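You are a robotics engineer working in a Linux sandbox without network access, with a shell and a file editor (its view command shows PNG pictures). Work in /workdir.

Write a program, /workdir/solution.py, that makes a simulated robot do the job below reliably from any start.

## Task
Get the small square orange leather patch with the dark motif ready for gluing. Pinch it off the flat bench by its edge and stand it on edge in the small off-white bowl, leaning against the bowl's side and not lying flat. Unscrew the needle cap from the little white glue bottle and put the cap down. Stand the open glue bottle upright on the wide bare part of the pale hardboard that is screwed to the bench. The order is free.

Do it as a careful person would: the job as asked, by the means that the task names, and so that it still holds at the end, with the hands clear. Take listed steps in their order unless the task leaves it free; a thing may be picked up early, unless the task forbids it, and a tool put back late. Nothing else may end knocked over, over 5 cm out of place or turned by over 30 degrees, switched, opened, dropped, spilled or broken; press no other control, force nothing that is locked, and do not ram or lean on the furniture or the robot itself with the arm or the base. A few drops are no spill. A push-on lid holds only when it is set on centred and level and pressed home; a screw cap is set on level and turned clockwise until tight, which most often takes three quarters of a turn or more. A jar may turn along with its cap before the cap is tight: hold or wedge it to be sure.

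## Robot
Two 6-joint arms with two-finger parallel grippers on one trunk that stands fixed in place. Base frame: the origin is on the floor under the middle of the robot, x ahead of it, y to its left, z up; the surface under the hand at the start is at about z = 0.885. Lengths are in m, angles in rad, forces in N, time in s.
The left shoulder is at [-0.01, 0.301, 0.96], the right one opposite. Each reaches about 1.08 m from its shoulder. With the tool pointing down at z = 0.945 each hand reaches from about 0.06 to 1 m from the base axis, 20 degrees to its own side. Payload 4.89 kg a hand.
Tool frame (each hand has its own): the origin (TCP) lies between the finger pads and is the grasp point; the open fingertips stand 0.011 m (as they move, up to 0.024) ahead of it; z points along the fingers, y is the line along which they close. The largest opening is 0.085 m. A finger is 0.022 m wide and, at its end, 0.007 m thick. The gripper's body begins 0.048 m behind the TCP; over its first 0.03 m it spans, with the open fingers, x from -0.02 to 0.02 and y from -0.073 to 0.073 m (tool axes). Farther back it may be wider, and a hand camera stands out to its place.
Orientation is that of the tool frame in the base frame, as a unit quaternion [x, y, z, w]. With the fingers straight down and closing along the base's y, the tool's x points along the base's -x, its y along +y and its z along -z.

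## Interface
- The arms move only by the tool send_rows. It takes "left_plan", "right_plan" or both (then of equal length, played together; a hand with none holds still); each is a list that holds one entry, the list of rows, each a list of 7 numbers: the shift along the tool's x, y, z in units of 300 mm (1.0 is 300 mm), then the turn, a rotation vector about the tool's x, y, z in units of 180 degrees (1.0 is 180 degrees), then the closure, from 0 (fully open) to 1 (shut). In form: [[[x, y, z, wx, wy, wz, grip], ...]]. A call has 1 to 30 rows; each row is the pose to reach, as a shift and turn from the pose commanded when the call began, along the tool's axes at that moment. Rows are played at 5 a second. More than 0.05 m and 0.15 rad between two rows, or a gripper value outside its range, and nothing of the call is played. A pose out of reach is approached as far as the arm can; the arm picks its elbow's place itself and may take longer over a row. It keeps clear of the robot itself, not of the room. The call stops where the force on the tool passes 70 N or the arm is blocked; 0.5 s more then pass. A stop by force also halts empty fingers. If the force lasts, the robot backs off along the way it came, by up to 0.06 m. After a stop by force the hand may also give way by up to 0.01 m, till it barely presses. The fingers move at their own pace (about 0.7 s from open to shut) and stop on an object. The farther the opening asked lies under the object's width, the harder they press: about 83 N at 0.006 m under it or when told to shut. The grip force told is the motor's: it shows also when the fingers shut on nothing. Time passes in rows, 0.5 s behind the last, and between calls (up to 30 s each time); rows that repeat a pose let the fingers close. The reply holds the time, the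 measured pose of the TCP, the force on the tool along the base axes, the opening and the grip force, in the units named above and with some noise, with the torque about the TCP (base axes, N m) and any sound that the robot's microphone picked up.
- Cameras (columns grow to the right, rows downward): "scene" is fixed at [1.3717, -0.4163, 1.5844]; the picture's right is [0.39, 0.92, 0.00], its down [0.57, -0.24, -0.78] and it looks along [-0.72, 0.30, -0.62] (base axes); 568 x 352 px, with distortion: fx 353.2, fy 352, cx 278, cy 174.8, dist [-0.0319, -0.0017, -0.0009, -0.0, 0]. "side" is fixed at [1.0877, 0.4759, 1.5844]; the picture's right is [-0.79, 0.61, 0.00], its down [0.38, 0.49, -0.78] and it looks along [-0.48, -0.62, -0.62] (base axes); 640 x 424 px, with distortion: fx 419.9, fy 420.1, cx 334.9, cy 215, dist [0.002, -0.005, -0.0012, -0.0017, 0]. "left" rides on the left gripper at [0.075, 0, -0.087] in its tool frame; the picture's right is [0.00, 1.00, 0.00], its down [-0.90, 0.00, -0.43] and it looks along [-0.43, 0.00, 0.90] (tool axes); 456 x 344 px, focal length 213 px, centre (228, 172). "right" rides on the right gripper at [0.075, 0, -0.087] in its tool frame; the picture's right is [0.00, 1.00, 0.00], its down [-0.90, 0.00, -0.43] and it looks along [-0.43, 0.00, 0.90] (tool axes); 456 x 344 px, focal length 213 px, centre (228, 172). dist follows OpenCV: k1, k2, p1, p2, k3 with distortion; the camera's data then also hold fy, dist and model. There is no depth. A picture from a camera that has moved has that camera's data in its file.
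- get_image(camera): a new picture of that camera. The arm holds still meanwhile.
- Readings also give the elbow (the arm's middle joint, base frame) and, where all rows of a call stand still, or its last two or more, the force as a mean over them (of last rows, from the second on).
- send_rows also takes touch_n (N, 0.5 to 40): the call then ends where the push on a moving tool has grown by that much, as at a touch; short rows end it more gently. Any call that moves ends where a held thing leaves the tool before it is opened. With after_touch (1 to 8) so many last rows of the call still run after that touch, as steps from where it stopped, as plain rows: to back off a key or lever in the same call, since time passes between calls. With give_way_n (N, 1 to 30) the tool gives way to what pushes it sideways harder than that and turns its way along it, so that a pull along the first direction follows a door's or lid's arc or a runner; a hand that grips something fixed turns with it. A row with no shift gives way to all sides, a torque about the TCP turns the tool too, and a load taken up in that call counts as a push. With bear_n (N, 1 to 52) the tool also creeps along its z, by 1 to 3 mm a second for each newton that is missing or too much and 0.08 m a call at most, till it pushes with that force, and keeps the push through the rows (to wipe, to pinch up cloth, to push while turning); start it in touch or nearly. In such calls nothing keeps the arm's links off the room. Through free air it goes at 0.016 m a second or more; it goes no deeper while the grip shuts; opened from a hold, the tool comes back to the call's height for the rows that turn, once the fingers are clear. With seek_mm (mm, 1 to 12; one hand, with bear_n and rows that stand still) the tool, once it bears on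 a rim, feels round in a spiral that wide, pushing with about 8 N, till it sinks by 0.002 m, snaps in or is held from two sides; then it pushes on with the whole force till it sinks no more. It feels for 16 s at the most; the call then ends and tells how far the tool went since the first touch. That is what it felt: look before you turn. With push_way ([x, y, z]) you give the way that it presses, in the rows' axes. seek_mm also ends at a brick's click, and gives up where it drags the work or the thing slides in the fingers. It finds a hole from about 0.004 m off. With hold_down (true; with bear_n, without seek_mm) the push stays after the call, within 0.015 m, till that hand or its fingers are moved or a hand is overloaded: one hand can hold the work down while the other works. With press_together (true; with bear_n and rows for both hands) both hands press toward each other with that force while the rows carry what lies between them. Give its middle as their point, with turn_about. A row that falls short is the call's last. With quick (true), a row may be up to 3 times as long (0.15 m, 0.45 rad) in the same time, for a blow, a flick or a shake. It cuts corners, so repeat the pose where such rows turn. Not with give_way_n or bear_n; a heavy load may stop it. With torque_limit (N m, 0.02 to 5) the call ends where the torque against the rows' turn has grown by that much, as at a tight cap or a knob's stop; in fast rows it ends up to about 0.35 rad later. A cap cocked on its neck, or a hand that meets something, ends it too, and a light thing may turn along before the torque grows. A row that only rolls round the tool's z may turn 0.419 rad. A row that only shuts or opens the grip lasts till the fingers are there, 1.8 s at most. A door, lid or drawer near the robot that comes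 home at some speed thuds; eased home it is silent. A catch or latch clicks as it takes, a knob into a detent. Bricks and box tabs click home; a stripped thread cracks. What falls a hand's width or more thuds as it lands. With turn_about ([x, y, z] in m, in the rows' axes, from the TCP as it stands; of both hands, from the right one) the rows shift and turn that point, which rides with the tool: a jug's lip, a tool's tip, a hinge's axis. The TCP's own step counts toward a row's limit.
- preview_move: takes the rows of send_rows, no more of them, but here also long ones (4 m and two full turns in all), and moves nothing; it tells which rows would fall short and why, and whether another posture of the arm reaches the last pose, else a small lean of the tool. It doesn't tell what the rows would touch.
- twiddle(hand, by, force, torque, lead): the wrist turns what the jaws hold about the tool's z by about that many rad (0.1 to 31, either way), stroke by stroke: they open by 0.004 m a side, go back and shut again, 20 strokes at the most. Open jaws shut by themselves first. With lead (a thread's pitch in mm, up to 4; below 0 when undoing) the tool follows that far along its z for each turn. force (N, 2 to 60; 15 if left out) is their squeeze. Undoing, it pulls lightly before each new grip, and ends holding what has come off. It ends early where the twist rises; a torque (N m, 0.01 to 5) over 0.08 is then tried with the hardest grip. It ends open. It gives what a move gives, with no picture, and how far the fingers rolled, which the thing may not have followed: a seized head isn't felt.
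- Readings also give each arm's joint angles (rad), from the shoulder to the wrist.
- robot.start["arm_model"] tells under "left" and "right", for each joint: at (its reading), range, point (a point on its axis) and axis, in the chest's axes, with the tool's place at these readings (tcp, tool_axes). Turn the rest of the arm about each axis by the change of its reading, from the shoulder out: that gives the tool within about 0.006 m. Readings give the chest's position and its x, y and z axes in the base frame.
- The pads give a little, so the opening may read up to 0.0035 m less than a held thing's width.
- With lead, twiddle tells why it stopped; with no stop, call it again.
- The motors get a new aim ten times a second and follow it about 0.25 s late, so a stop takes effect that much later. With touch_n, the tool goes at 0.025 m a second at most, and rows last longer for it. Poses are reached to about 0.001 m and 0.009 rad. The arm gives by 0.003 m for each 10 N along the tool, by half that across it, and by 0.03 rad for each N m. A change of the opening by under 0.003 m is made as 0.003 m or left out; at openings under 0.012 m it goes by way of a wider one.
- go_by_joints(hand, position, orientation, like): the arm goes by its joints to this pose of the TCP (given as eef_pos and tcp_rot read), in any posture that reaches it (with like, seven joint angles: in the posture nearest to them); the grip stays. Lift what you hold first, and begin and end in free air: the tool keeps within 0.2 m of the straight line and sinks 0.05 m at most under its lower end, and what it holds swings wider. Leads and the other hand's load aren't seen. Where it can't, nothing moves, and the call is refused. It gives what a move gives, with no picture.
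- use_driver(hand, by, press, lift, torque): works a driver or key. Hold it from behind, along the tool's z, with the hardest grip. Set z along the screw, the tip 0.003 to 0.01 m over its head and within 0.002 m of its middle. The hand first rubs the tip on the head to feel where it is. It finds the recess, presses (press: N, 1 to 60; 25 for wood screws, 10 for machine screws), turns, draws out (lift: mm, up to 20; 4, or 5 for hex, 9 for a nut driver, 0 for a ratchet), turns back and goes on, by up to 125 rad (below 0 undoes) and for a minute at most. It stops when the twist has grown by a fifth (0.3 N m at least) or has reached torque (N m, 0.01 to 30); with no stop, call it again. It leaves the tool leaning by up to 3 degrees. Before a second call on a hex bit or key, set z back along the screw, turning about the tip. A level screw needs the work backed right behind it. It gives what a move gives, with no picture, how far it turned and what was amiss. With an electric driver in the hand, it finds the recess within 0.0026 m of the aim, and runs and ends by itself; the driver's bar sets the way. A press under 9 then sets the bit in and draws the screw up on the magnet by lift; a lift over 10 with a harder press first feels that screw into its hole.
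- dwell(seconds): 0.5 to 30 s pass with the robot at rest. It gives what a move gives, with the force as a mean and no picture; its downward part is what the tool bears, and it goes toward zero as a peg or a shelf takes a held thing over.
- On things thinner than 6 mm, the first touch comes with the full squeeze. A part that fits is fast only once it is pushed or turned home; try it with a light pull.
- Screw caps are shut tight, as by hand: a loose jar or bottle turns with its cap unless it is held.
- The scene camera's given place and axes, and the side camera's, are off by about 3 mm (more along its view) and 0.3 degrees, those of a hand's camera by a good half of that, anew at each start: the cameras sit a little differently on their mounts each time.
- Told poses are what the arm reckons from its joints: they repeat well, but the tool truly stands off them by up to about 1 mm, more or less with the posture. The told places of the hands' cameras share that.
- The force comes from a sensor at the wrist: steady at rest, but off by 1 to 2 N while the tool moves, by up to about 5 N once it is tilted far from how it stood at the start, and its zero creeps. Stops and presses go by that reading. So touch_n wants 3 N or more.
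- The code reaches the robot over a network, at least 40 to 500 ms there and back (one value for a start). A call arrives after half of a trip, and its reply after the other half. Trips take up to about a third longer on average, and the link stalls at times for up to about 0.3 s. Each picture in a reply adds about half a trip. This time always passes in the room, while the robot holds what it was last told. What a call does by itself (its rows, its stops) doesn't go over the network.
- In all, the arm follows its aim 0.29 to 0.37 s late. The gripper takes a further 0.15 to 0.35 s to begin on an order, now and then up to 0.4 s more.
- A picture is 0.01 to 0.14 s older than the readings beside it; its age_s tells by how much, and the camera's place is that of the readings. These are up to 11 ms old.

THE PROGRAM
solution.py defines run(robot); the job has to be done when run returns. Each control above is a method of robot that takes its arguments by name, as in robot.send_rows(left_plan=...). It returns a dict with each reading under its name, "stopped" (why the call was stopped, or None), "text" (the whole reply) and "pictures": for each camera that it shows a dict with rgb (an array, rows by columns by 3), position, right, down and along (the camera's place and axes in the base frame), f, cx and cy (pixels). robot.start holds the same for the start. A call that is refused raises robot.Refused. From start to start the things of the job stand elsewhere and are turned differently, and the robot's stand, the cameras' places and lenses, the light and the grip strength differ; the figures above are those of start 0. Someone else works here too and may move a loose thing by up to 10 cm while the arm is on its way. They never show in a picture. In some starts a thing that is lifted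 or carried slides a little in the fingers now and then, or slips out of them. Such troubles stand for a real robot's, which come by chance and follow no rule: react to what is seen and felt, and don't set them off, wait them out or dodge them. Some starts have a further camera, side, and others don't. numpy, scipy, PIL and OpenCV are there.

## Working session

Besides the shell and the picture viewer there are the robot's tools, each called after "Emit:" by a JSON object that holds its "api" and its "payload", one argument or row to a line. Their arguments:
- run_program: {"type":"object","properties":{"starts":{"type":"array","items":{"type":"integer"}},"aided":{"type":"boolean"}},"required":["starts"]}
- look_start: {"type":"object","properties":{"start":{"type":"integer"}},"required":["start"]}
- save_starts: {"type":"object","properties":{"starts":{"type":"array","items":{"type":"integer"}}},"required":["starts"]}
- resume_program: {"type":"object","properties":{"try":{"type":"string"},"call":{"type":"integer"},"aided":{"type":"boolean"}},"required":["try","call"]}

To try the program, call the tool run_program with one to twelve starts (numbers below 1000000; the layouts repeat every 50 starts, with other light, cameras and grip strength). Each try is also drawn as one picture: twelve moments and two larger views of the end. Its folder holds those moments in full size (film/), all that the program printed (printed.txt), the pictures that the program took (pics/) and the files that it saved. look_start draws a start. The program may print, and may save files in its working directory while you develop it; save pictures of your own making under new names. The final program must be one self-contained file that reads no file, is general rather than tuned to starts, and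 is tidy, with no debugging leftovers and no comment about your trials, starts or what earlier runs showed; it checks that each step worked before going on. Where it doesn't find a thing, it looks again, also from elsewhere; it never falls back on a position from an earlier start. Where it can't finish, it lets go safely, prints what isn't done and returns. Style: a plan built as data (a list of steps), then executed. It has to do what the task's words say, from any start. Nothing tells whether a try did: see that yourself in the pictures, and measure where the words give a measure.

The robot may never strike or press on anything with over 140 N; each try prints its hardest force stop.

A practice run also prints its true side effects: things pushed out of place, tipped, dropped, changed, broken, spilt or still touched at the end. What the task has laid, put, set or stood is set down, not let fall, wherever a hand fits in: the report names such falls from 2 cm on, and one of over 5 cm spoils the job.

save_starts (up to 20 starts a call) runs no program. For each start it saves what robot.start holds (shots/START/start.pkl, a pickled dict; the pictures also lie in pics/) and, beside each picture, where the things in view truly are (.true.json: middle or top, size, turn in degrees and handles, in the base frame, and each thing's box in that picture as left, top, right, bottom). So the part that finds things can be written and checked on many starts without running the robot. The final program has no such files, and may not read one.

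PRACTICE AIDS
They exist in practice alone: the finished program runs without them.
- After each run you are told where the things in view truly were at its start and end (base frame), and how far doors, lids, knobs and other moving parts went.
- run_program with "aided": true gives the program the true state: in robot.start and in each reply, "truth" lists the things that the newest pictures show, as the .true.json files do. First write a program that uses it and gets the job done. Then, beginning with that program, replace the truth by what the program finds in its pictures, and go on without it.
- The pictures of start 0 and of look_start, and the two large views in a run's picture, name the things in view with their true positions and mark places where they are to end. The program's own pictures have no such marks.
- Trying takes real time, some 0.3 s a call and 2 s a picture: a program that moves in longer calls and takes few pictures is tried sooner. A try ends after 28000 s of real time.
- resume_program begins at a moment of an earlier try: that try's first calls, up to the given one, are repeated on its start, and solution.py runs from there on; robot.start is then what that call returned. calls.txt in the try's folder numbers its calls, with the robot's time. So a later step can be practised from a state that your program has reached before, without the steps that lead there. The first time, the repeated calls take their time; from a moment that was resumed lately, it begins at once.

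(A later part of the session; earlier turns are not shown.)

View /workdir/runs/050_start42/film.png

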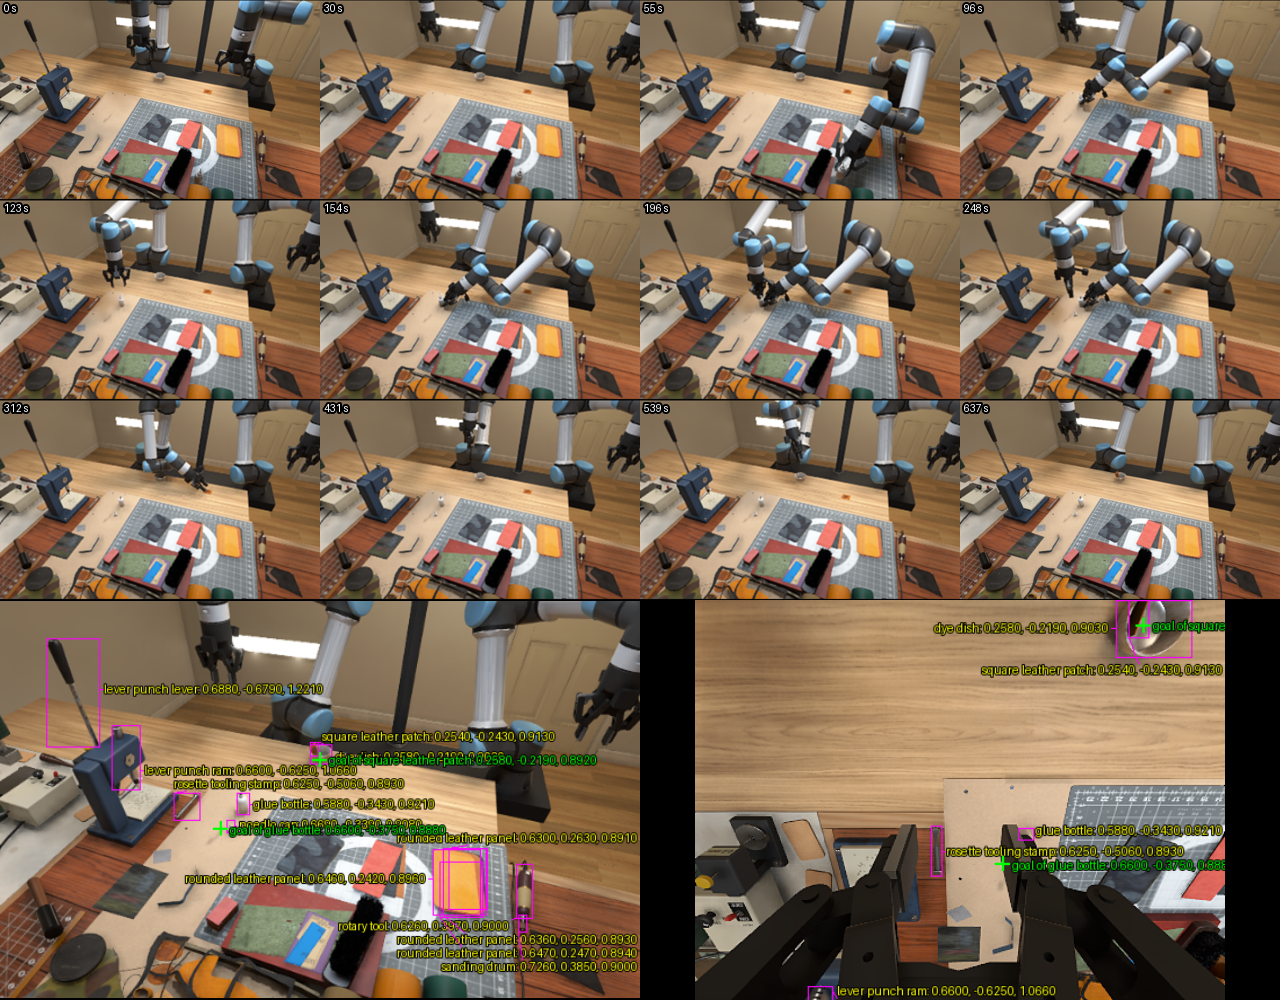

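```bash
cd /workdir && wc -l p1_core.py p2_vision.py p3_job.py && cat p1_core.py
```

```text
  307 p1_core.py
  399 p2_vision.py
  614 p3_job.py
 1320 total
"""Gets the leather patch and the glue bottle ready for gluing.

The left hand stands the bottle on the hardboard and holds it there while the
right hand unscrews the cap and sets it down. Then one hand pinches the patch
by its edges and leans it against the side of the bowl. Everything is found
with the hand cameras. Lengths are in m and angles in degrees.
"""
from collections import namedtuple
from contextlib import suppress
from itertools import takewhile

import cv2
import numpy as np
from scipy import ndimage, optimize
from scipy.spatial.transform import Rotation

UP = np.array([0.0, 0.0, 1.0])

# The surfaces and the things on them.
BENCH_Z, BOARD_Z, MAT_Z = 0.885, 0.888, 0.890
PATCH_LENGTH, PATCH_WIDTH = 0.0485, 0.0415
BOWL_RADIUS, BOWL_RIM_Z, BOWL_FLOOR_Z = 0.038, BENCH_Z + 0.035, BENCH_Z + 0.0045
RIM_RADIUS = 0.0367
RIM_CONTACT = 0.0253  # from the bowl's middle to a patch whose sides rest on the rim
BOTTLE_WIDTH, CAP_WIDTH, CAP_FOOT = 0.030, 0.0185, 0.058

# The hand, in its own frame.
FULL_OPENING = 0.085
PAD_CORNER = np.array([-0.011, 0.0, 0.0215])
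CAMERA_PLACE = np.array([0.075, 0.0, -0.087])
CAMERA_PITCH = 25.4
HAND_BALLS = np.array([  # x, y, z, radius
    [0.0, 0.0, -0.075, 0.030], [0.0, 0.0, -0.125, 0.040], [0.0, 0.0, -0.180, 0.040],
    [0.0, 0.050, -0.065, 0.022], [0.0, -0.050, -0.065, 0.022],
    [0.0, 0.040, -0.030, 0.020], [0.0, -0.040, -0.030, 0.020],
    [0.0, 0.030, -0.005, 0.014], [0.0, -0.030, -0.005, 0.014],
    [0.004, 0.028, 0.013, 0.010], [0.004, -0.028, 0.013, 0.010],
    [0.081, 0.0, -0.099, 0.022], [-0.044, 0.0, -0.103, 0.026]])
LINK_RADIUS = 0.055
SHOULDER_REACH = 0.19  # the shoulder swings round at the height of the bench's top
TRAVEL_Z, CARRY_Z = 1.04, 0.982


class Trouble(Exception):
    """A step did not work out."""


# ---------------------------------------------------------------- geometry

def vec(x, y, z=0.0):
    return np.array([x, y, z], float)


def flat(heading):
    """Level unit vector with this heading."""
    return vec(np.cos(np.radians(heading)), np.sin(np.radians(heading)))


def heading_of(v):
    return np.degrees(np.arctan2(v[1], v[0]))


def at_height(p, z):
    return vec(p[0], p[1], z)


def apart(a, b):
    """Level distance between two points."""
    return np.hypot(a[0] - b[0], a[1] - b[1])


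def spin(rotvec):
    return cv2.Rodrigues(np.asarray(rotvec, float))[0]


def turn_between(a, b):
    """Rotation vector, in the axes a, that leads to the axes b."""
    return Rotation.from_matrix(a.T @ b).as_rotvec()


def tool_axes(heading, tilt=0.0):
    """Fingers down, then leant towards the heading; the camera is behind."""
    return (spin(UP * np.radians(heading)) @ spin([0.0, -np.radians(tilt), 0.0])
            @ np.diag([-1.0, 1.0, -1.0]))


def viewpoint(point, heading, tilt, distance, above=10.0):
    """Tool pose whose camera sees the point so many degrees above its middle."""
    axes = tool_axes(heading, tilt)
    ray = tool_axes(heading, tilt + CAMERA_PITCH - above)[:, 2]
    return point - distance * ray - axes @ CAMERA_PLACE, axes


# ---------------------------------------------------------------- the arms

# What a hand holds: its width, and the pose to take it back to if it can't be set down anywhere.
Load = namedtuple("Load", "width home")


class Arm:
    """One arm: its kinematics, its moves and its camera."""

    JOINTS = [0, 1, 3, 4, 5, 6]

    def __init__(self, robot, side, readings):
        self.robot, self.side, self.readings = robot, side, readings
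        model = robot.start["arm_model"][side]
        chest = np.array(readings["chest position"])
        self.rest = np.array(model["at"])
        self.limits = np.array(model["range"])[self.JOINTS]
        self.points = np.array(model["point"]) + chest
        self.pivots = np.array(model["axis"])
        self.rest_tcp = np.array(model["tcp"]) + chest
        self.rest_axes = Rotation.from_matrix(np.array(model["tool_axes"]).T).as_matrix()
        self.base = self.points[0]
        self.bench_edge = 0.17
        self.mount = np.zeros(3)
        self.closure = 0.0
        self.aim = self.pose
        self.load = None

    def read(self, name):
        return np.array(self.readings[f"{self.side}_{name}"])

    @property
    def pose(self):
        return self.read("eef_pos"), Rotation.from_quat(self.read("tcp_rot")).as_matrix()

    def bearing(self, point):
        return heading_of(point - self.base)

    def holds(self):
        """Whether the jaws still bear on something as wide as what they took."""
        opening, asked = self.read("gripper_width"), (1 - self.closure) * FULL_OPENING
        bearing = self.read("gripper_force") > 1.0 or opening > asked + 0.001
        return bool(self.load and bearing and abs(opening - self.load.width) < 0.004)

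    def forward(self, angles):
        """Tool pose, and a point and the direction of each joint's axis."""
        turn, shift, points, pivots = np.eye(3), np.zeros(3), [], []
        for j in self.JOINTS:
            points.append(turn @ self.points[j] + shift)
            pivots.append(turn @ self.pivots[j])
            step = spin(self.pivots[j] * (angles[j] - self.rest[j]))
            shift = shift + turn @ (self.points[j] - step @ self.points[j])
            turn = turn @ step
        return turn @ self.rest_tcp + shift, turn @ self.rest_axes, np.array(points), np.array(pivots)

    def solve(self, place, axes):
        """Joint angles for a pose in the usual posture, or None if out of reach."""
        angles = self.rest.copy()
        angles[0] += self.pivots[0, 2] * np.radians(self.bearing(place) - self.bearing(self.rest_tcp))
        for _ in range(50):
            tcp, now, points, pivots = self.forward(angles)
            off = np.r_[place - tcp, 0.3 * now @ turn_between(now, axes)]
            if np.linalg.norm(off) < 2e-4:
                break
            jac = np.vstack([np.cross(pivots, tcp - points).T, 0.3 * pivots.T])
            step = np.linalg.solve(jac.T @ jac + 1e-4 * np.eye(6), jac.T @ off)
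            angles[self.JOINTS] += step / max(1.0, 2.5 * np.abs(step).max())
            angles[3] = max(angles[3], 0.1)
            angles[5] = np.clip(angles[5], 0.2, np.pi - 0.2)
        else:
            return None
        angles[6] = (angles[6] + np.pi) % (2 * np.pi) - np.pi
        used = angles[self.JOINTS]
        inside = np.all(used > self.limits[:, 0] + 0.06) and np.all(used < self.limits[:, 1] - 0.06)
        shoulder = self.base[0] + SHOULDER_REACH * np.sin(min(-angles[0], np.pi / 2))
        camera_meets_wrist = angles[5] > 2.62 and abs(np.sin(angles[6])) > 0.9
        usable = inside and 0.3 < angles[3] < 2.6 and shoulder < self.bench_edge and not camera_meets_wrist
        return angles if usable else None

    def room(self, place, axes, obstacles=()):
        """Least gap that a pose leaves to the bench, the trunk and upright
        cylinders (middle, radius, top); negative if the arm can't take the pose."""
        angles = self.solve(place, axes)
        if angles is None:
            return -1.0
        joints = self.forward(angles)[2]
        links = np.vstack([np.linspace(joints[k], joints[k + 1], 4) for k in (2, 3, 4)])
        balls = np.vstack([place + HAND_BALLS[:, :3] @ axes.T, links])
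        radii = np.r_[HAND_BALLS[:, 3], np.full(len(links), LINK_RADIUS)]
        gaps = [links[:, 2].min() - LINK_RADIUS - MAT_Z]
        trunk = [(self.base, 0.11, 1.1), (self.base * vec(1, -1, 1), 0.27, 1.5), (vec(-0.1, 0), 0.04, 2.0)]
        for middle, radius, top in [*trunk, *obstacles]:
            beside = np.maximum(np.hypot(*(balls - middle)[:, :2].T) - radius, 0)
            gaps.append(np.min(np.hypot(beside, np.maximum(balls[:, 2] - top, 0)) - radii))
        return min(gaps)

    def rows(self, start, poses):
        place, axes = start
        return [np.r_[axes.T @ (p - place) / 0.3, turn_between(axes, a) / np.pi, self.closure].tolist()
                for p, a in poses]

    def can_follow(self, poses):
        reply = self.robot.preview_move(**{f"{self.side}_plan": [self.rows(self.pose, poses)]})
        return "fall short" not in reply["text"]

    def send(self, rows, **options):
        try:
            reply = self.robot.send_rows(**{f"{self.side}_plan": [rows]}, **options)
        except self.robot.Refused as refusal:
            raise Trouble(f"a move was refused: {refusal}") from refusal
        self.readings.update(reply)
        return reply["stopped"]

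    def move(self, place=None, axes=None, step=0.04, turn=0.12, hold=1, strained=False, **options):
        """Straight move that eases in and out; returns why it was stopped, if it was.
        A strained arm gives way, so its rows start from the last aim, not the reading."""
        begin = start, start_axes = self.aim if strained else self.pose
        place = start if place is None else place
        axes = start_axes if axes is None else axes
        swing = turn_between(start_axes, axes)
        count = int(max(np.linalg.norm(place - start) / step, np.linalg.norm(swing) / turn)) + 1
        pace = np.ones(count) if count < 3 else np.r_[0.3, 0.7, np.ones(count - 1), 0.6, 0.25]
        shares = np.r_[np.cumsum(pace) / pace.sum(), np.ones(hold)]
        poses = [(start + s * (place - start), start_axes @ spin(s * swing)) for s in shares]
        for first in range(0, len(poses), 24):
            part = poses[first:first + 24]
            stopped = self.send(self.rows(begin, part), **options)
            if stopped:
                self.aim = self.pose
                return stopped
            self.aim = begin = part[-1]
        return None

    def go(self, place=None, axes=None, **options):
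        """A move that has to arrive. A light grip can flutter and stop it: it then goes on, once."""
        stopped = self.move(place, axes, **options)
        if stopped and "touch_n" not in options and self.holds():
            stopped = self.move(place, axes, **options)
        (here, now), (aim, wanted) = self.pose, self.aim
        if stopped or np.linalg.norm(here - aim) > 0.012 or np.linalg.norm(turn_between(now, wanted)) > 0.07:
            raise Trouble(f"the {self.side} hand did not get where it should: {stopped or 'it fell short'}")

    def shift(self, by, **options):
        self.go(self.pose[0] + by, **options)

    def travel(self, place, axes, height=TRAVEL_Z):
        """Go to a pose by way of a safe height, rolling the way the wrist allows."""
        goal = self.solve(place, axes)
        if goal is None:
            raise Trouble(f"a pose is out of the {self.side} arm's reach")
        here = self.pose[0]
        if here[2] < height - 0.005:
            self.go(at_height(here, height))
        over = at_height(place, max(place[2], height))
        now = self.read("joint angles")
        if abs(goal[6] - now[6]) > 1.5:
            self.go((self.pose[0] + over) / 2, self.forward((goal + now) / 2)[1], hold=0)
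        self.go(over, axes)
        if over[2] > place[2]:
            self.go(place, axes)

    def touch_down(self, z, spare, force=3.0):
        """Lower until something bears the hand, expected with the TCP at height z."""
        here = self.pose[0]
        if here[2] > z + spare + 0.002:
            if self.move(at_height(here, z + spare), step=0.005, hold=0, touch_n=force + 3):
                return True
        return bool(self.move(at_height(here, z - spare), step=0.0012, hold=0, touch_n=force))

    def jaws(self, opening):
        self.closure = float(np.clip(1 - opening / FULL_OPENING, 0, 1))
        self.send([[0.0] * 6 + [self.closure]])

    def grasp(self, opening, load, force=0.0):
        """Close on a thing, let the jaws settle and tell whether they hold it.
        While they press with less than the force, they grip anew, a little tighter."""
        for tighter in (0.0, 0.0006, 0.0012, 0.0018):
            if tighter:
                self.release(load.width + 0.004)
            self.jaws(opening - tighter)
            self.load = load
            self.send([[0.0] * 6 + [self.closure]] * 3)
            if not self.holds() or self.read("gripper_force") >= force:
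                break
        return self.holds()

    def release(self, opening):
        self.jaws(opening)
        self.load = None

    def look(self):
        picture = self.robot.get_image(camera=self.side)["pictures"][self.side]
        return View(picture, self.pose, self.read("gripper_width"), self.mount)

    def park(self):
        place = self.base + vec(0.34, 0.04 * np.sign(self.base[1]), 0.24)
        if np.linalg.norm(self.pose[0] - place) > 0.02:
            self.travel(place, tool_axes(0))

    def let_go(self):
        """Set down what the hand holds, open it and draw it back."""
        if self.holds() and self.load.home:
            place, axes = self.load.home
            with suppress(Trouble):
                if apart(self.pose[0], place) > 0.01:
                    self.travel(place + UP * 0.03, axes, CARRY_Z)
                self.go(at_height(place, min(self.pose[0][2], place[2] + 0.01)), axes, step=0.01)
        if self.holds():
            self.move(at_height(self.pose[0], BENCH_Z + 0.01), step=0.002, hold=0, touch_n=3)
        if self.load:
            self.release(self.load.width + 0.012)
        place, axes = self.pose
        if place[2] < TRAVEL_Z - 0.005:
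            self.move(place - axes[:, 2] * 0.06, step=0.01)
```

```bash
cd /workdir && cat p3_job.py | head -520
```

```text
# ---------------------------------------------------------------- the workplace

# Places are taken from the mat's corner, once that is found.
SPOTS = [vec(0.10, -0.075), vec(0.125, -0.075), vec(0.10, -0.10), vec(0.15, -0.075)]
CAP_BESIDE = vec(0.08, 0.0)
BOTTLE_AREAS = [vec(0.36, 0.38), vec(0.17, 0.42), vec(0.17, 0.12), vec(0.12, -0.08)]
LEVER_PUNCH = vec(0.19, -0.37)
BARE_ROUTE = [vec(0.30, 0.425), vec(0.17, 0.425), vec(0.04, 0.425), vec(0.04, 0.21), vec(0.04, 0.0)]
STRIP_MIDDLE, BENCH_EDGE = -0.17, -0.316

LOOKOUTS = [("right", 0.35, -0.33), ("left", 0.35, 0.15), ("right", 0.35, -0.08), ("right", 0.45, -0.45),
            ("left", 0.35, 0.40), ("right", 0.55, -0.20), ("left", 0.55, 0.15)]
HOLD_HEADING = -58
PINCH_TILT, PINCH_BEHIND, STAND_SLOPE, LEAST_SLOPE = 55, 0.015, 77.5, 58


class Job:
    """The two arms, and what is known of the things."""

    def __init__(self, robot):
        readings = dict(robot.start)
        self.left, self.right = Arm(robot, "left", readings), Arm(robot, "right", readings)
        self.arms = (self.right, self.left)
        self.arm = self.right
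        self.corner = self.spot = self.bottle = self.bowl = self.bowl_home = self.patch = self.held = None
        self.capped, self.cap_set_down, self.hold_force = True, False, 20
        self.bowl_filled, self.lean_heading = False, None
        self.failed_pinches, self.failed_leans = [], []

    @property
    def bottle_parts(self):
        return CAPPED if self.capped else UNCAPPED

    def use(self, arm):
        """Work with this arm, with the other one out of its way."""
        (self.left if arm is self.right else self.right).park()
        self.arm = arm
        return arm

    def on_surface(self, point):
        x, y, _ = point - self.corner
        return at_height(point, BENCH_Z if x < -0.012 or y < -0.2 else MAT_Z if min(x, y) > 0 else BOARD_Z)

    def in_front(self, points):
        """Whether places lie on the bare strip of the bench or on the near part of the boards."""
        x, y, _ = np.moveaxis(points - self.corner, -1, 0)
        return x < np.where((y > -0.19) & (y < 0.63), 0.14, -0.02)

    def obstacles(self, bowl=True):
        things = [(self.corner + LEVER_PUNCH, 0.08, 1.45), (self.spot + CAP_BESIDE / 2, 0.07, 0.99)]
        return things + [(self.bowl, BOWL_RADIUS, BOWL_RIM_Z)] * bowl

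    def lookouts(self):
        """Views of the bench from above, from one place after another."""
        for side, x, y in LOOKOUTS:
            arm = self.use(getattr(self, side))
            arm.travel(vec(x, y, 1.28), tool_axes(0))
            yield arm.look()


def check_cameras(job):
    for arm in job.arms:
        job.use(arm).jaws(0.05)
        for outward in (0.2, 0.05, 0.32):
            arm.travel(vec(0.36, outward * np.sign(arm.base[1]), TRAVEL_Z), tool_axes(0, -25))
            mount = measure_mount(arm.look())
            if mount is not None:
                arm.mount = arm.mount + mount
                break


def find_spot(job):
    job.corner = next((corner for corner in map(find_mat_corner, job.lookouts()) if corner is not None), None)
    if job.corner is None:
        raise Trouble("the cutting mat beside the hardboard is not in view")
    for arm in job.arms:
        arm.bench_edge = job.corner[0] + BENCH_EDGE
    spots = [at_height(job.corner + offset, BOARD_Z) for offset in SPOTS]
    job.use(job.right).travel(*viewpoint(spots[0] + CAP_BESIDE / 2, 0, 0, 0.3, above=12), 1.1)
    view = job.right.look()
    job.spot = next((spot for spot in spots
                     if is_bare(view, spot, 0.04) and is_bare(view, spot + CAP_BESIDE, 0.025)), None)
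    if job.spot is None:
        raise Trouble("no bare place shows on the hardboard")


def spot_is_known(job):
    return job.spot is not None


def park_arms(job):
    for arm in job.arms:
        arm.park()


# ---------------------------------------------------------------- the bottle

def locate_bottle(job):
    arm = job.use(job.left)
    last_seen = [] if job.bottle is None else [job.bottle]
    for area in last_seen + [job.corner + offset for offset in BOTTLE_AREAS]:
        views = []
        for turn in (27, -18):
            arm.travel(*viewpoint(at_height(area, 0.93), arm.bearing(area) + turn, 30, 0.33))
            views.append(arm.look())
        job.bottle = find_bottle(views, job.on_surface(area), 0.18, job.bottle_parts)
        if job.bottle is not None:
            return
    raise Trouble("the bottle is not seen standing anywhere")


def grip_bottle(job, grasp, axes, opening, force=0.0):
    """Bring the left hand to the bottle, making sure on the way that it is still there."""
    arm = job.use(job.left)
    arm.jaws(0.046)
    arm.travel(grasp - axes[:, 2] * 0.1, axes)
    for back, options in ((0.06, {}), (0.035, {"step": 0.008}), (0.0, {"step": 0.005, "touch_n": 6})):
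        arm.go(grasp - axes[:, 2] * back, axes, **options)
        seen = find_bottle([arm.look()], job.bottle, 0.02, job.bottle_parts)
        if seen is None or apart(seen, job.bottle) > 0.016 or abs((seen - job.bottle) @ axes[:, 1]) > 0.005:
            raise Trouble("the bottle is no longer where it was seen")
    if not arm.grasp(opening, Load(BOTTLE_WIDTH, None), force):
        raise Trouble("the left hand did not get hold of the bottle")


def pick_bottle(job):
    axes = tool_axes(job.left.bearing(job.bottle) - 5, 45)
    grip_bottle(job, job.bottle + UP * 0.038 - axes[:, 2] * 0.012, axes, 0.0265)


def stand_bottle(job):
    """Carry the bottle low and slowly over the bare parts of the mat, watching it in the hand, and set it down."""
    arm = job.left
    place, axes = arm.pose
    foot = axes.T @ (job.bottle - place)
    route = [job.corner + offset for offset in BARE_ROUTE] + [job.spot]
    route = route[np.argmin([apart(point, job.bottle) for point in route]):]
    stages = [(job.bottle + vec(-0.01, 0.005), axes)]
    stages += [(point, tool_axes(max(arm.bearing(point) - 5, HOLD_HEADING), 45)) for point in route]
    for point, axes in stages:
        try:
            arm.go(at_height(point, MAT_Z + 0.022) - axes @ foot, axes, step=0.008)
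        finally:
            expected = arm.pose[0] + arm.pose[1] @ foot
            job.bottle = job.on_surface(expected)
        seen = find_held_bottle(arm.look(), expected)
        if not arm.holds() or seen is None or expected[2] - seen[2] > 0.01:
            raise Trouble("the bottle is not seen in its place in the hand")
    if not arm.touch_down((job.spot - axes @ foot)[2], 0.012):
        raise Trouble("the bottle did not meet the hardboard")
    release_bottle(job)


def release_bottle(job):
    job.left.release(0.046)
    job.left.shift(-job.left.pose[1][:, 2] * 0.07, step=0.01)


def bottle_is_on_board(job):
    """Look down on the spot from three sides, which also tells whether the bottle is open.
    A lying bottle can pass for a standing one from one side, but not from all."""
    arm, views = job.use(job.right), []
    for heading in (32, -58, -148):
        arm.travel(job.spot + UP * 0.16, tool_axes(heading), 1.045)
        views.append(arm.look())
    foot = find_bottle(views, job.spot, 0.04, (BODY,))
    if foot is None or any(find_bottle([view], foot, 0.004, (BODY,)) is None for view in views):
        return False
    job.bottle, job.capped = foot, sum(mouth_is_open(view, foot) for view in views) < 2
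    return apart(foot, job.spot) < 0.03


def hold_bottle(job):
    """Grip the bottle low down, which leaves room for the other hand above,
    and just so firmly that it does not turn with its cap."""
    grasp = job.bottle - flat(HOLD_HEADING) * 0.019 + UP * 0.0285
    grip_bottle(job, grasp, tool_axes(HOLD_HEADING, 50), 0.026, job.hold_force)
    job.hold_force += 5  # for the next time, should this not be enough


def cap_comes_off(job, grip):
    """Pull lightly. A cap that is still on its thread lifts the other hand, and then goes back to its seat."""
    left, right = job.left, job.right
    level = left.pose[0][2]
    right.move(grip + UP * 0.005, strained=True, hold=3)
    if left.pose[0][2] - level > 0.001:
        right.move(grip, strained=True)
        if right.pose[0][2] - grip[2] < 0.002:
            return False
    if right.move(grip + UP * 0.016, step=0.004, touch_n=5):
        right.move(grip, strained=True)
        return False
    return True


def unscrew_cap(job):
    """Turn the cap stroke by stroke, until it comes off."""
    left, right = job.left, job.right
    back, forth = tool_axes(HOLD_HEADING - 40), tool_axes(HOLD_HEADING + 40)
    right.jaws(0.028)
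    right.travel(job.bottle + UP * 0.135, back, 1.1)
    right.go(job.bottle + UP * 0.083, step=0.005, touch_n=6)
    for stroke in range(1, 13):
        if not (right.grasp(0.013, Load(CAP_WIDTH, None)) and left.holds()):
            raise Trouble("the hands do not hold the cap and the bottle")
        grip = job.bottle + UP * (0.083 + 0.0006 * min(stroke, 6))
        right.move(grip, forth, turn=0.14, strained=True, torque_limit=2)
        if cap_comes_off(job, grip):
            if not right.holds():
                raise Trouble("the cap slipped out of the hand")
            return
        if right.read("contact_force") @ flat(HOLD_HEADING) > 4.5:
            left.release(0.046)
            raise Trouble("the bottle is working its way out of the left hand")
        right.release(0.028)
        right.move(grip, back, turn=0.14, strained=True)
    raise Trouble("the cap does not come off")


def put_cap_down(job):
    arm = job.right
    arm.go(at_height(job.spot + CAP_BESIDE, arm.pose[0][2]), tool_axes(HOLD_HEADING), step=0.02)
    if not (arm.holds() and arm.touch_down(BOARD_Z + 0.083 - CAP_FOOT, 0.008) and arm.holds()):
        raise Trouble("the cap was not set on the hardboard")
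    arm.release(0.03)
    job.cap_set_down = True
    arm.shift(UP * 0.14, step=0.015)


def bottle_is_open(job):
    return bottle_is_on_board(job) and not job.capped


def cap_was_set_down(job):
    return job.cap_set_down


# ---------------------------------------------------------------- the patch

def survey(job, patch=True):
    """Find the bowl and, if asked, the patch lying on the bench."""
    job.bowl = job.patch = None
    for view in job.lookouts():
        middle = vec(view.eye[0] + 0.15, view.eye[1], BENCH_Z)
        if job.bowl is None:
            job.bowl = find_bowl(view, middle, 0.3)
        if patch and job.patch is None:
            job.patch = find_flat_patch(view, middle, 0.3, job.in_front)
        if job.bowl is not None and (job.patch or not patch):
            return
    raise Trouble(f"the {'bowl' if job.bowl is None else 'patch'} is not seen on the bench")


def pinch_pose(patch, heading):
    """The hand comes from behind the patch, camera up, so that the lower corners of its pads reach the bench."""
    axes = tool_axes(heading + 180, -PINCH_TILT)
    return patch.middle - UP * 0.001 - flat(heading) * PINCH_BEHIND - axes @ PAD_CORNER, axes


def over_bowl_pose(bowl, heading):
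    """From here the camera sees the whole bowl past the fingers, which are tilted as for leaning the patch."""
    return at_height(bowl, 1.0) - flat(heading) * 0.025, tool_axes(heading + 180, STAND_SLOPE - PINCH_TILT)


def repeats(failures, arm, heading):
    """How often this arm has already failed in about this direction."""
    return sum(used is arm and flat(way) @ flat(heading) > 0.85 for used, way in failures)


def lean_headings(job, arm):
    """The ways that the patch can face when this arm leans it in the bowl, the easiest first."""
    options = []
    for heading in range(0, 360, 20):
        over, axes = over_bowl_pose(job.bowl, heading)
        places = [at_height(job.bowl, 0.94), at_height(job.bowl, 1.0), at_height(over, 0.94), over]
        room = min(arm.room(place, axes, job.obstacles(bowl=False)) for place in places)
        if room > 0.01:
            roll = arm.solve(over, axes)[6]
            cost = abs(roll - arm.read("joint angles")[6]) + abs(roll) - 30 * min(room, 0.06)
            options.append((cost + repeats(job.failed_leans, arm, heading), heading))
    return [heading for _, heading in sorted(options)]


def best_pinch(job, arms, patch, failures=()):
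    """The arm and the way to come at the patch that leave most room, or None."""
    options = []
    for arm in arms:
        for heading in heading_of(patch.axes[:, 0]) + np.array([0, 180]):
            place, axes = pinch_pose(patch, heading)
            poses = [(place, axes), (place + UP * 0.1, axes), (at_height(place, CARRY_Z), tool_axes(heading + 180))]
            room, failed = min(arm.room(*pose, job.obstacles()) for pose in poses), repeats(failures, arm, heading)
            if room > 0.003 and failed < 3:
                options.append((min(room, 0.025) - 0.002 * abs(arm.solve(place, axes)[6]) - 0.01 * failed,
                                arm, heading))
    return max(options, key=lambda option: option[0])[1:] if options else None


def drag_patch(job, arms):
    """Slide the patch with a fingertip to a place where there is room to pinch it."""
    start = job.patch.middle
    goals = [start + flat(way) * length for length in (0.06, 0.12) for way in range(0, 360, 30)]
    goals = [goal for goal in goals if abs(goal[0] - job.corner[0] - STRIP_MIDDLE) < 0.12
             and min(apart(p, job.bowl) for p in np.linspace(start, goal, 9)[1:]) > min(apart(start, job.bowl), 0.08)]
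    for twist, goal in [(twist, goal) for twist in (0, 50, -50) for goal in goals]:
        turn = spin(UP * np.radians(twist))
        if not best_pinch(job, arms, Patch(goal, turn @ job.patch.axes, None)):
            continue
        for arm in job.arms:
            axes, lift = tool_axes(arm.bearing(start)), UP * (fingertip(0) + 0.001)
            if min(arm.room(start + lift, axes), arm.room(goal + lift, turn @ axes)) > 0:
                job.use(arm).jaws(0.0)
                arm.travel(start + lift + UP * 0.04, axes)
                if not arm.touch_down((start + lift)[2], 0.005):
                    raise Trouble("the fingertip did not meet the patch")
                arm.go(at_height(goal, arm.pose[0][2] - 0.001), turn @ axes, step=0.004, turn=0.06, bear_n=8)
                arm.shift(UP * 0.06, step=0.01)
                return
    raise Trouble("there is no room to pinch the patch")


def choose_pinch(job):
    """An arm that reaches the bowl too, and its way to come at the patch, which is slid aside if need be."""
    for _ in range(4):
        if apart(job.patch.middle, job.bowl) < BOWL_RADIUS:
            raise Trouble("the patch lies in the bowl")
        arms = [arm for arm in job.arms if lean_headings(job, arm)]
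        choice = best_pinch(job, arms, job.patch, job.failed_pinches)
        if choice:
            return choice
        drag_patch(job, arms)
        job.failed_pinches.clear()
        survey(job)
    raise Trouble("there is no room to pinch the patch")


def pinch_patch(job):
    """Come down on the patch, correcting by each new look, and close lightly on its edges."""
    arm, heading = choose_pinch(job)
    job.failed_pinches.append((arm, heading))
    job.use(arm).jaws(0.05)

    def look_again(leeway):
        seen = find_flat_patch(arm.look(), job.on_surface(job.patch.middle), 0.03, job.in_front)
        if not seen or apart(seen.middle, job.patch.middle) > leeway or abs(seen.axes[:, 0] @ flat(heading)) < 0.98:
            raise Trouble("the patch is no longer where it was seen")
        if seen.axes[:, 0] @ flat(heading) < 0:
            seen = Patch(seen.middle, seen.axes * (-1, -1, 1), seen.skews[::-1])
        job.patch = seen
        return heading_of(seen.axes[:, 0])

    place, axes = pinch_pose(job.patch, heading)
    arm.travel(place + UP * 0.05, axes)
    for height, leeway in ((0.012, 0.015), (0.006, 0.004)):
        heading = look_again(leeway)
        place, axes = pinch_pose(job.patch, heading)
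        arm.go(place + UP * height, axes, step=0.012)
    if not arm.touch_down(place[2], 0.006, force=4):
        raise Trouble("the fingers did not meet the bench")
    arm.move(arm.pose[0] - UP * 0.001)
    look_again(0.0025)
    if not arm.grasp(PATCH_WIDTH - 0.001, Load(PATCH_WIDTH, (place, axes)), force=4.5):
        raise Trouble("the fingers did not catch the patch's edges")
    middle = arm.pose[1].T @ (job.patch.middle - arm.pose[0])
    job.held = Patch(middle * (1, 0, 1), axes.T @ patch_axes(heading), job.patch.skews)
    arm.shift(UP * 0.018, step=0.006)
    if not arm.holds():
        raise Trouble("the patch stayed on the bench")


def see_held_patch(job, view):
    """The front edge of the held patch, in the tool's frame, and the angle between the patch and the bench
    when the fingers point down."""
    patch = find_held_patch(view, job.held)
    if not (patch and job.arm.holds()):
        raise Trouble("the patch is not between the fingers")
    slope = np.degrees(np.arctan2(patch.axes[2, 0], patch.axes[0, 0]))
    foot = patch.middle + patch.axes[:, 0] * PATCH_LENGTH / 2
    if abs(slope - PINCH_TILT) > 15 or np.linalg.norm(foot - PAD_CORNER) < 0.034:
        raise Trouble("the patch has slid too far between the fingers")
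    return foot, slope


def hover_by_bowl(job):
    """Bring the patch, hanging from the fingers, to just short of the bowl, wherever that is now."""
    arm, misses = job.arm, 0
    for _ in range(8):
        headings = lean_headings(job, arm)
        if not headings:
            raise Trouble(f"the bowl is out of the {arm.side} arm's reach")
        job.lean_heading = headings[0]
        place, axes = over_bowl_pose(job.bowl, job.lean_heading)
        place = place + flat(job.lean_heading) * (0.0, 0.11, -0.11)[misses % 3]
        seen = None
        if arm.room(place, axes, job.obstacles(bowl=False)) > 0:
            arm.travel(place, axes, CARRY_Z)
            view = arm.look()
            see_held_patch(job, view)
            job.failed_pinches.clear()
            seen = find_bowl(view, place, 0.15)
        if seen is None:
            misses += 1
            continue
        arrived = misses % 3 == 0 and apart(seen, job.bowl) < 0.015
        job.bowl, misses = seen, 0
        if arrived:
            return
    raise Trouble("the bowl is no longer where it was seen")


def lower_into_bowl(job):
    """Lower the patch, almost upright, to just over the bowl's floor; False if the bowl has gone."""
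    arm, way = job.arm, flat(job.lean_heading)
    foot, slope = see_held_patch(job, arm.look())
    axes = tool_axes(job.lean_heading + 180, STAND_SLOPE - slope)
    for back, z, step in ((0.010, BOWL_RIM_Z + 0.01, 0.015), (0.012, BOWL_FLOOR_Z + 0.002, 0.008)):
        arm.go(at_height(job.bowl, z) - way * back - axes @ foot, axes, step=step, turn=0.1)
        view = arm.look()
        if np.linalg.norm(see_held_patch(job, view)[0] - foot) > 0.003 or not bowl_is_at(view, job.bowl):
            return False
    return True


def carry_patch(job):
    arm = job.arm
    upright = tool_axes(heading_of(job.patch.axes[:, 0]) + 180)
    arm.go(at_height(arm.pose[0], CARRY_Z), upright, step=0.012, turn=0.1)
    try:
        for _ in range(3):
            hover_by_bowl(job)
            if lower_into_bowl(job):
                return
    finally:
        job.failed_leans.append((arm, job.lean_heading))
    raise Trouble("the patch does not get into the bowl")


def lean_patch(job):
    """Bring the patch up against the bowl's side, which centres the bowl on it, and stand it on
    the floor. The jaws open only a little, so that they stay clear of the rim."""
    arm = job.arm
    place, axes = arm.aim
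    place = place - flat(job.lean_heading) * 0.012
    arm.go(place, step=0.002)
    if not arm.move(place - UP * 0.009, step=0.0006, hold=0, strained=True, touch_n=2.5):
        arm.move(arm.pose[0] + UP * 0.0005)
    arm.release(PATCH_WIDTH + 0.0021)
    arm.shift(-axes[:, 2] * 0.035, step=0.005)


def look_into_bowl(job):
    """A view down into the bowl, wherever that is now."""
    for _ in range(3):
        if job.bowl is None:
            survey(job, patch=False)
        for arm in sorted(job.arms, key=lambda arm: arm is not job.arm):
            headings = lean_headings(job, arm)
            if headings:
                heading = job.lean_heading if job.lean_heading in headings else headings[0]
                place, axes = over_bowl_pose(job.bowl, heading)
                job.use(arm).travel(place, axes, place[2])
                view = arm.look()
                job.bowl = find_bowl(view, job.bowl, 0.03)
                if job.bowl is not None:
                    return view
                break
    raise Trouble("the inside of the bowl can't be seen")


def patch_leans(job):
    job.bowl_filled = False
    view = look_into_bowl(job)
    job.bowl_filled = leather_in_bowl(view, job.bowl)
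    leaning = find_leaning_patch(view, job.bowl) if job.bowl_filled else None
    return leaning is not None and leaning[1] > LEAST_SLOPE


# ---------------------------------------------------------------- a patch that has slid flat

def bowl_moves(job, heading, stations, cost=0.0):
    """Merit, arm and tool poses of each way to take the bowl through the stations (place, lift, tilt)."""
    path = []
    for bowl, lift, tilt in stations:
        axes = tool_axes(heading, tilt)
        path.append((at_height(bowl, BOWL_RIM_Z - 0.003 + lift) + axes[:, 2] * 0.002, axes))
    way_in, way_out = ((place - axes[:, 2] * 0.07, axes) for place, axes in (path[0], path[-1]))
    poses = [way_in, *path, way_out] + [(at_height(place, TRAVEL_Z), axes) for place, axes in (way_in, way_out)]
    for arm in job.arms:
        rooms = list(takewhile(lambda room: room > 0, (arm.room(*pose, job.obstacles(bowl=False)) for pose in poses)))
        if len(rooms) == len(poses):
            yield min(*rooms, 0.03) - cost, arm, [way_in, *path, way_out]


def move_bowl(job, moves):
    """By the best move that the arm can follow: grip the bowl across its rim, carry it and set it down."""
    for _, arm, (way_in, first, *carry, last, way_out) in sorted(moves, key=lambda move: -move[0])[:5]:
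        job.use(arm).jaws(FULL_OPENING)
        arm.travel(*way_in)
        if arm.can_follow([first, *carry, last, way_out]):
            break
    else:
        raise Trouble("there is no room to move the bowl")
    arm.go(*first, step=0.005, touch_n=6)
    if not arm.grasp(0.069, Load(2 * BOWL_RADIUS, first)):
        raise Trouble("the hand did not get hold of the bowl")
    for pose in carry:
        arm.go(*pose, step=0.012, turn=0.1, hold=2)
    arm.move(last[0] - UP * 0.001, step=0.003, touch_n=20)
    arm.release(FULL_OPENING)
    arm.go(*way_out, step=0.01)


def shift_bowl(job, goal):
    move_bowl(job, [move for tilt in (0, 30) for heading in range(0, 360, 30) for move in bowl_moves(
        job, heading, [(job.bowl, 0, tilt), (job.bowl, 0.008, tilt), (goal, 0.008, tilt), (goal, 0, tilt)])])
    job.bowl = goal
    look_into_bowl(job)
    if apart(job.bowl, goal) > 0.015:
        raise Trouble("the bowl did not get to its place")
```

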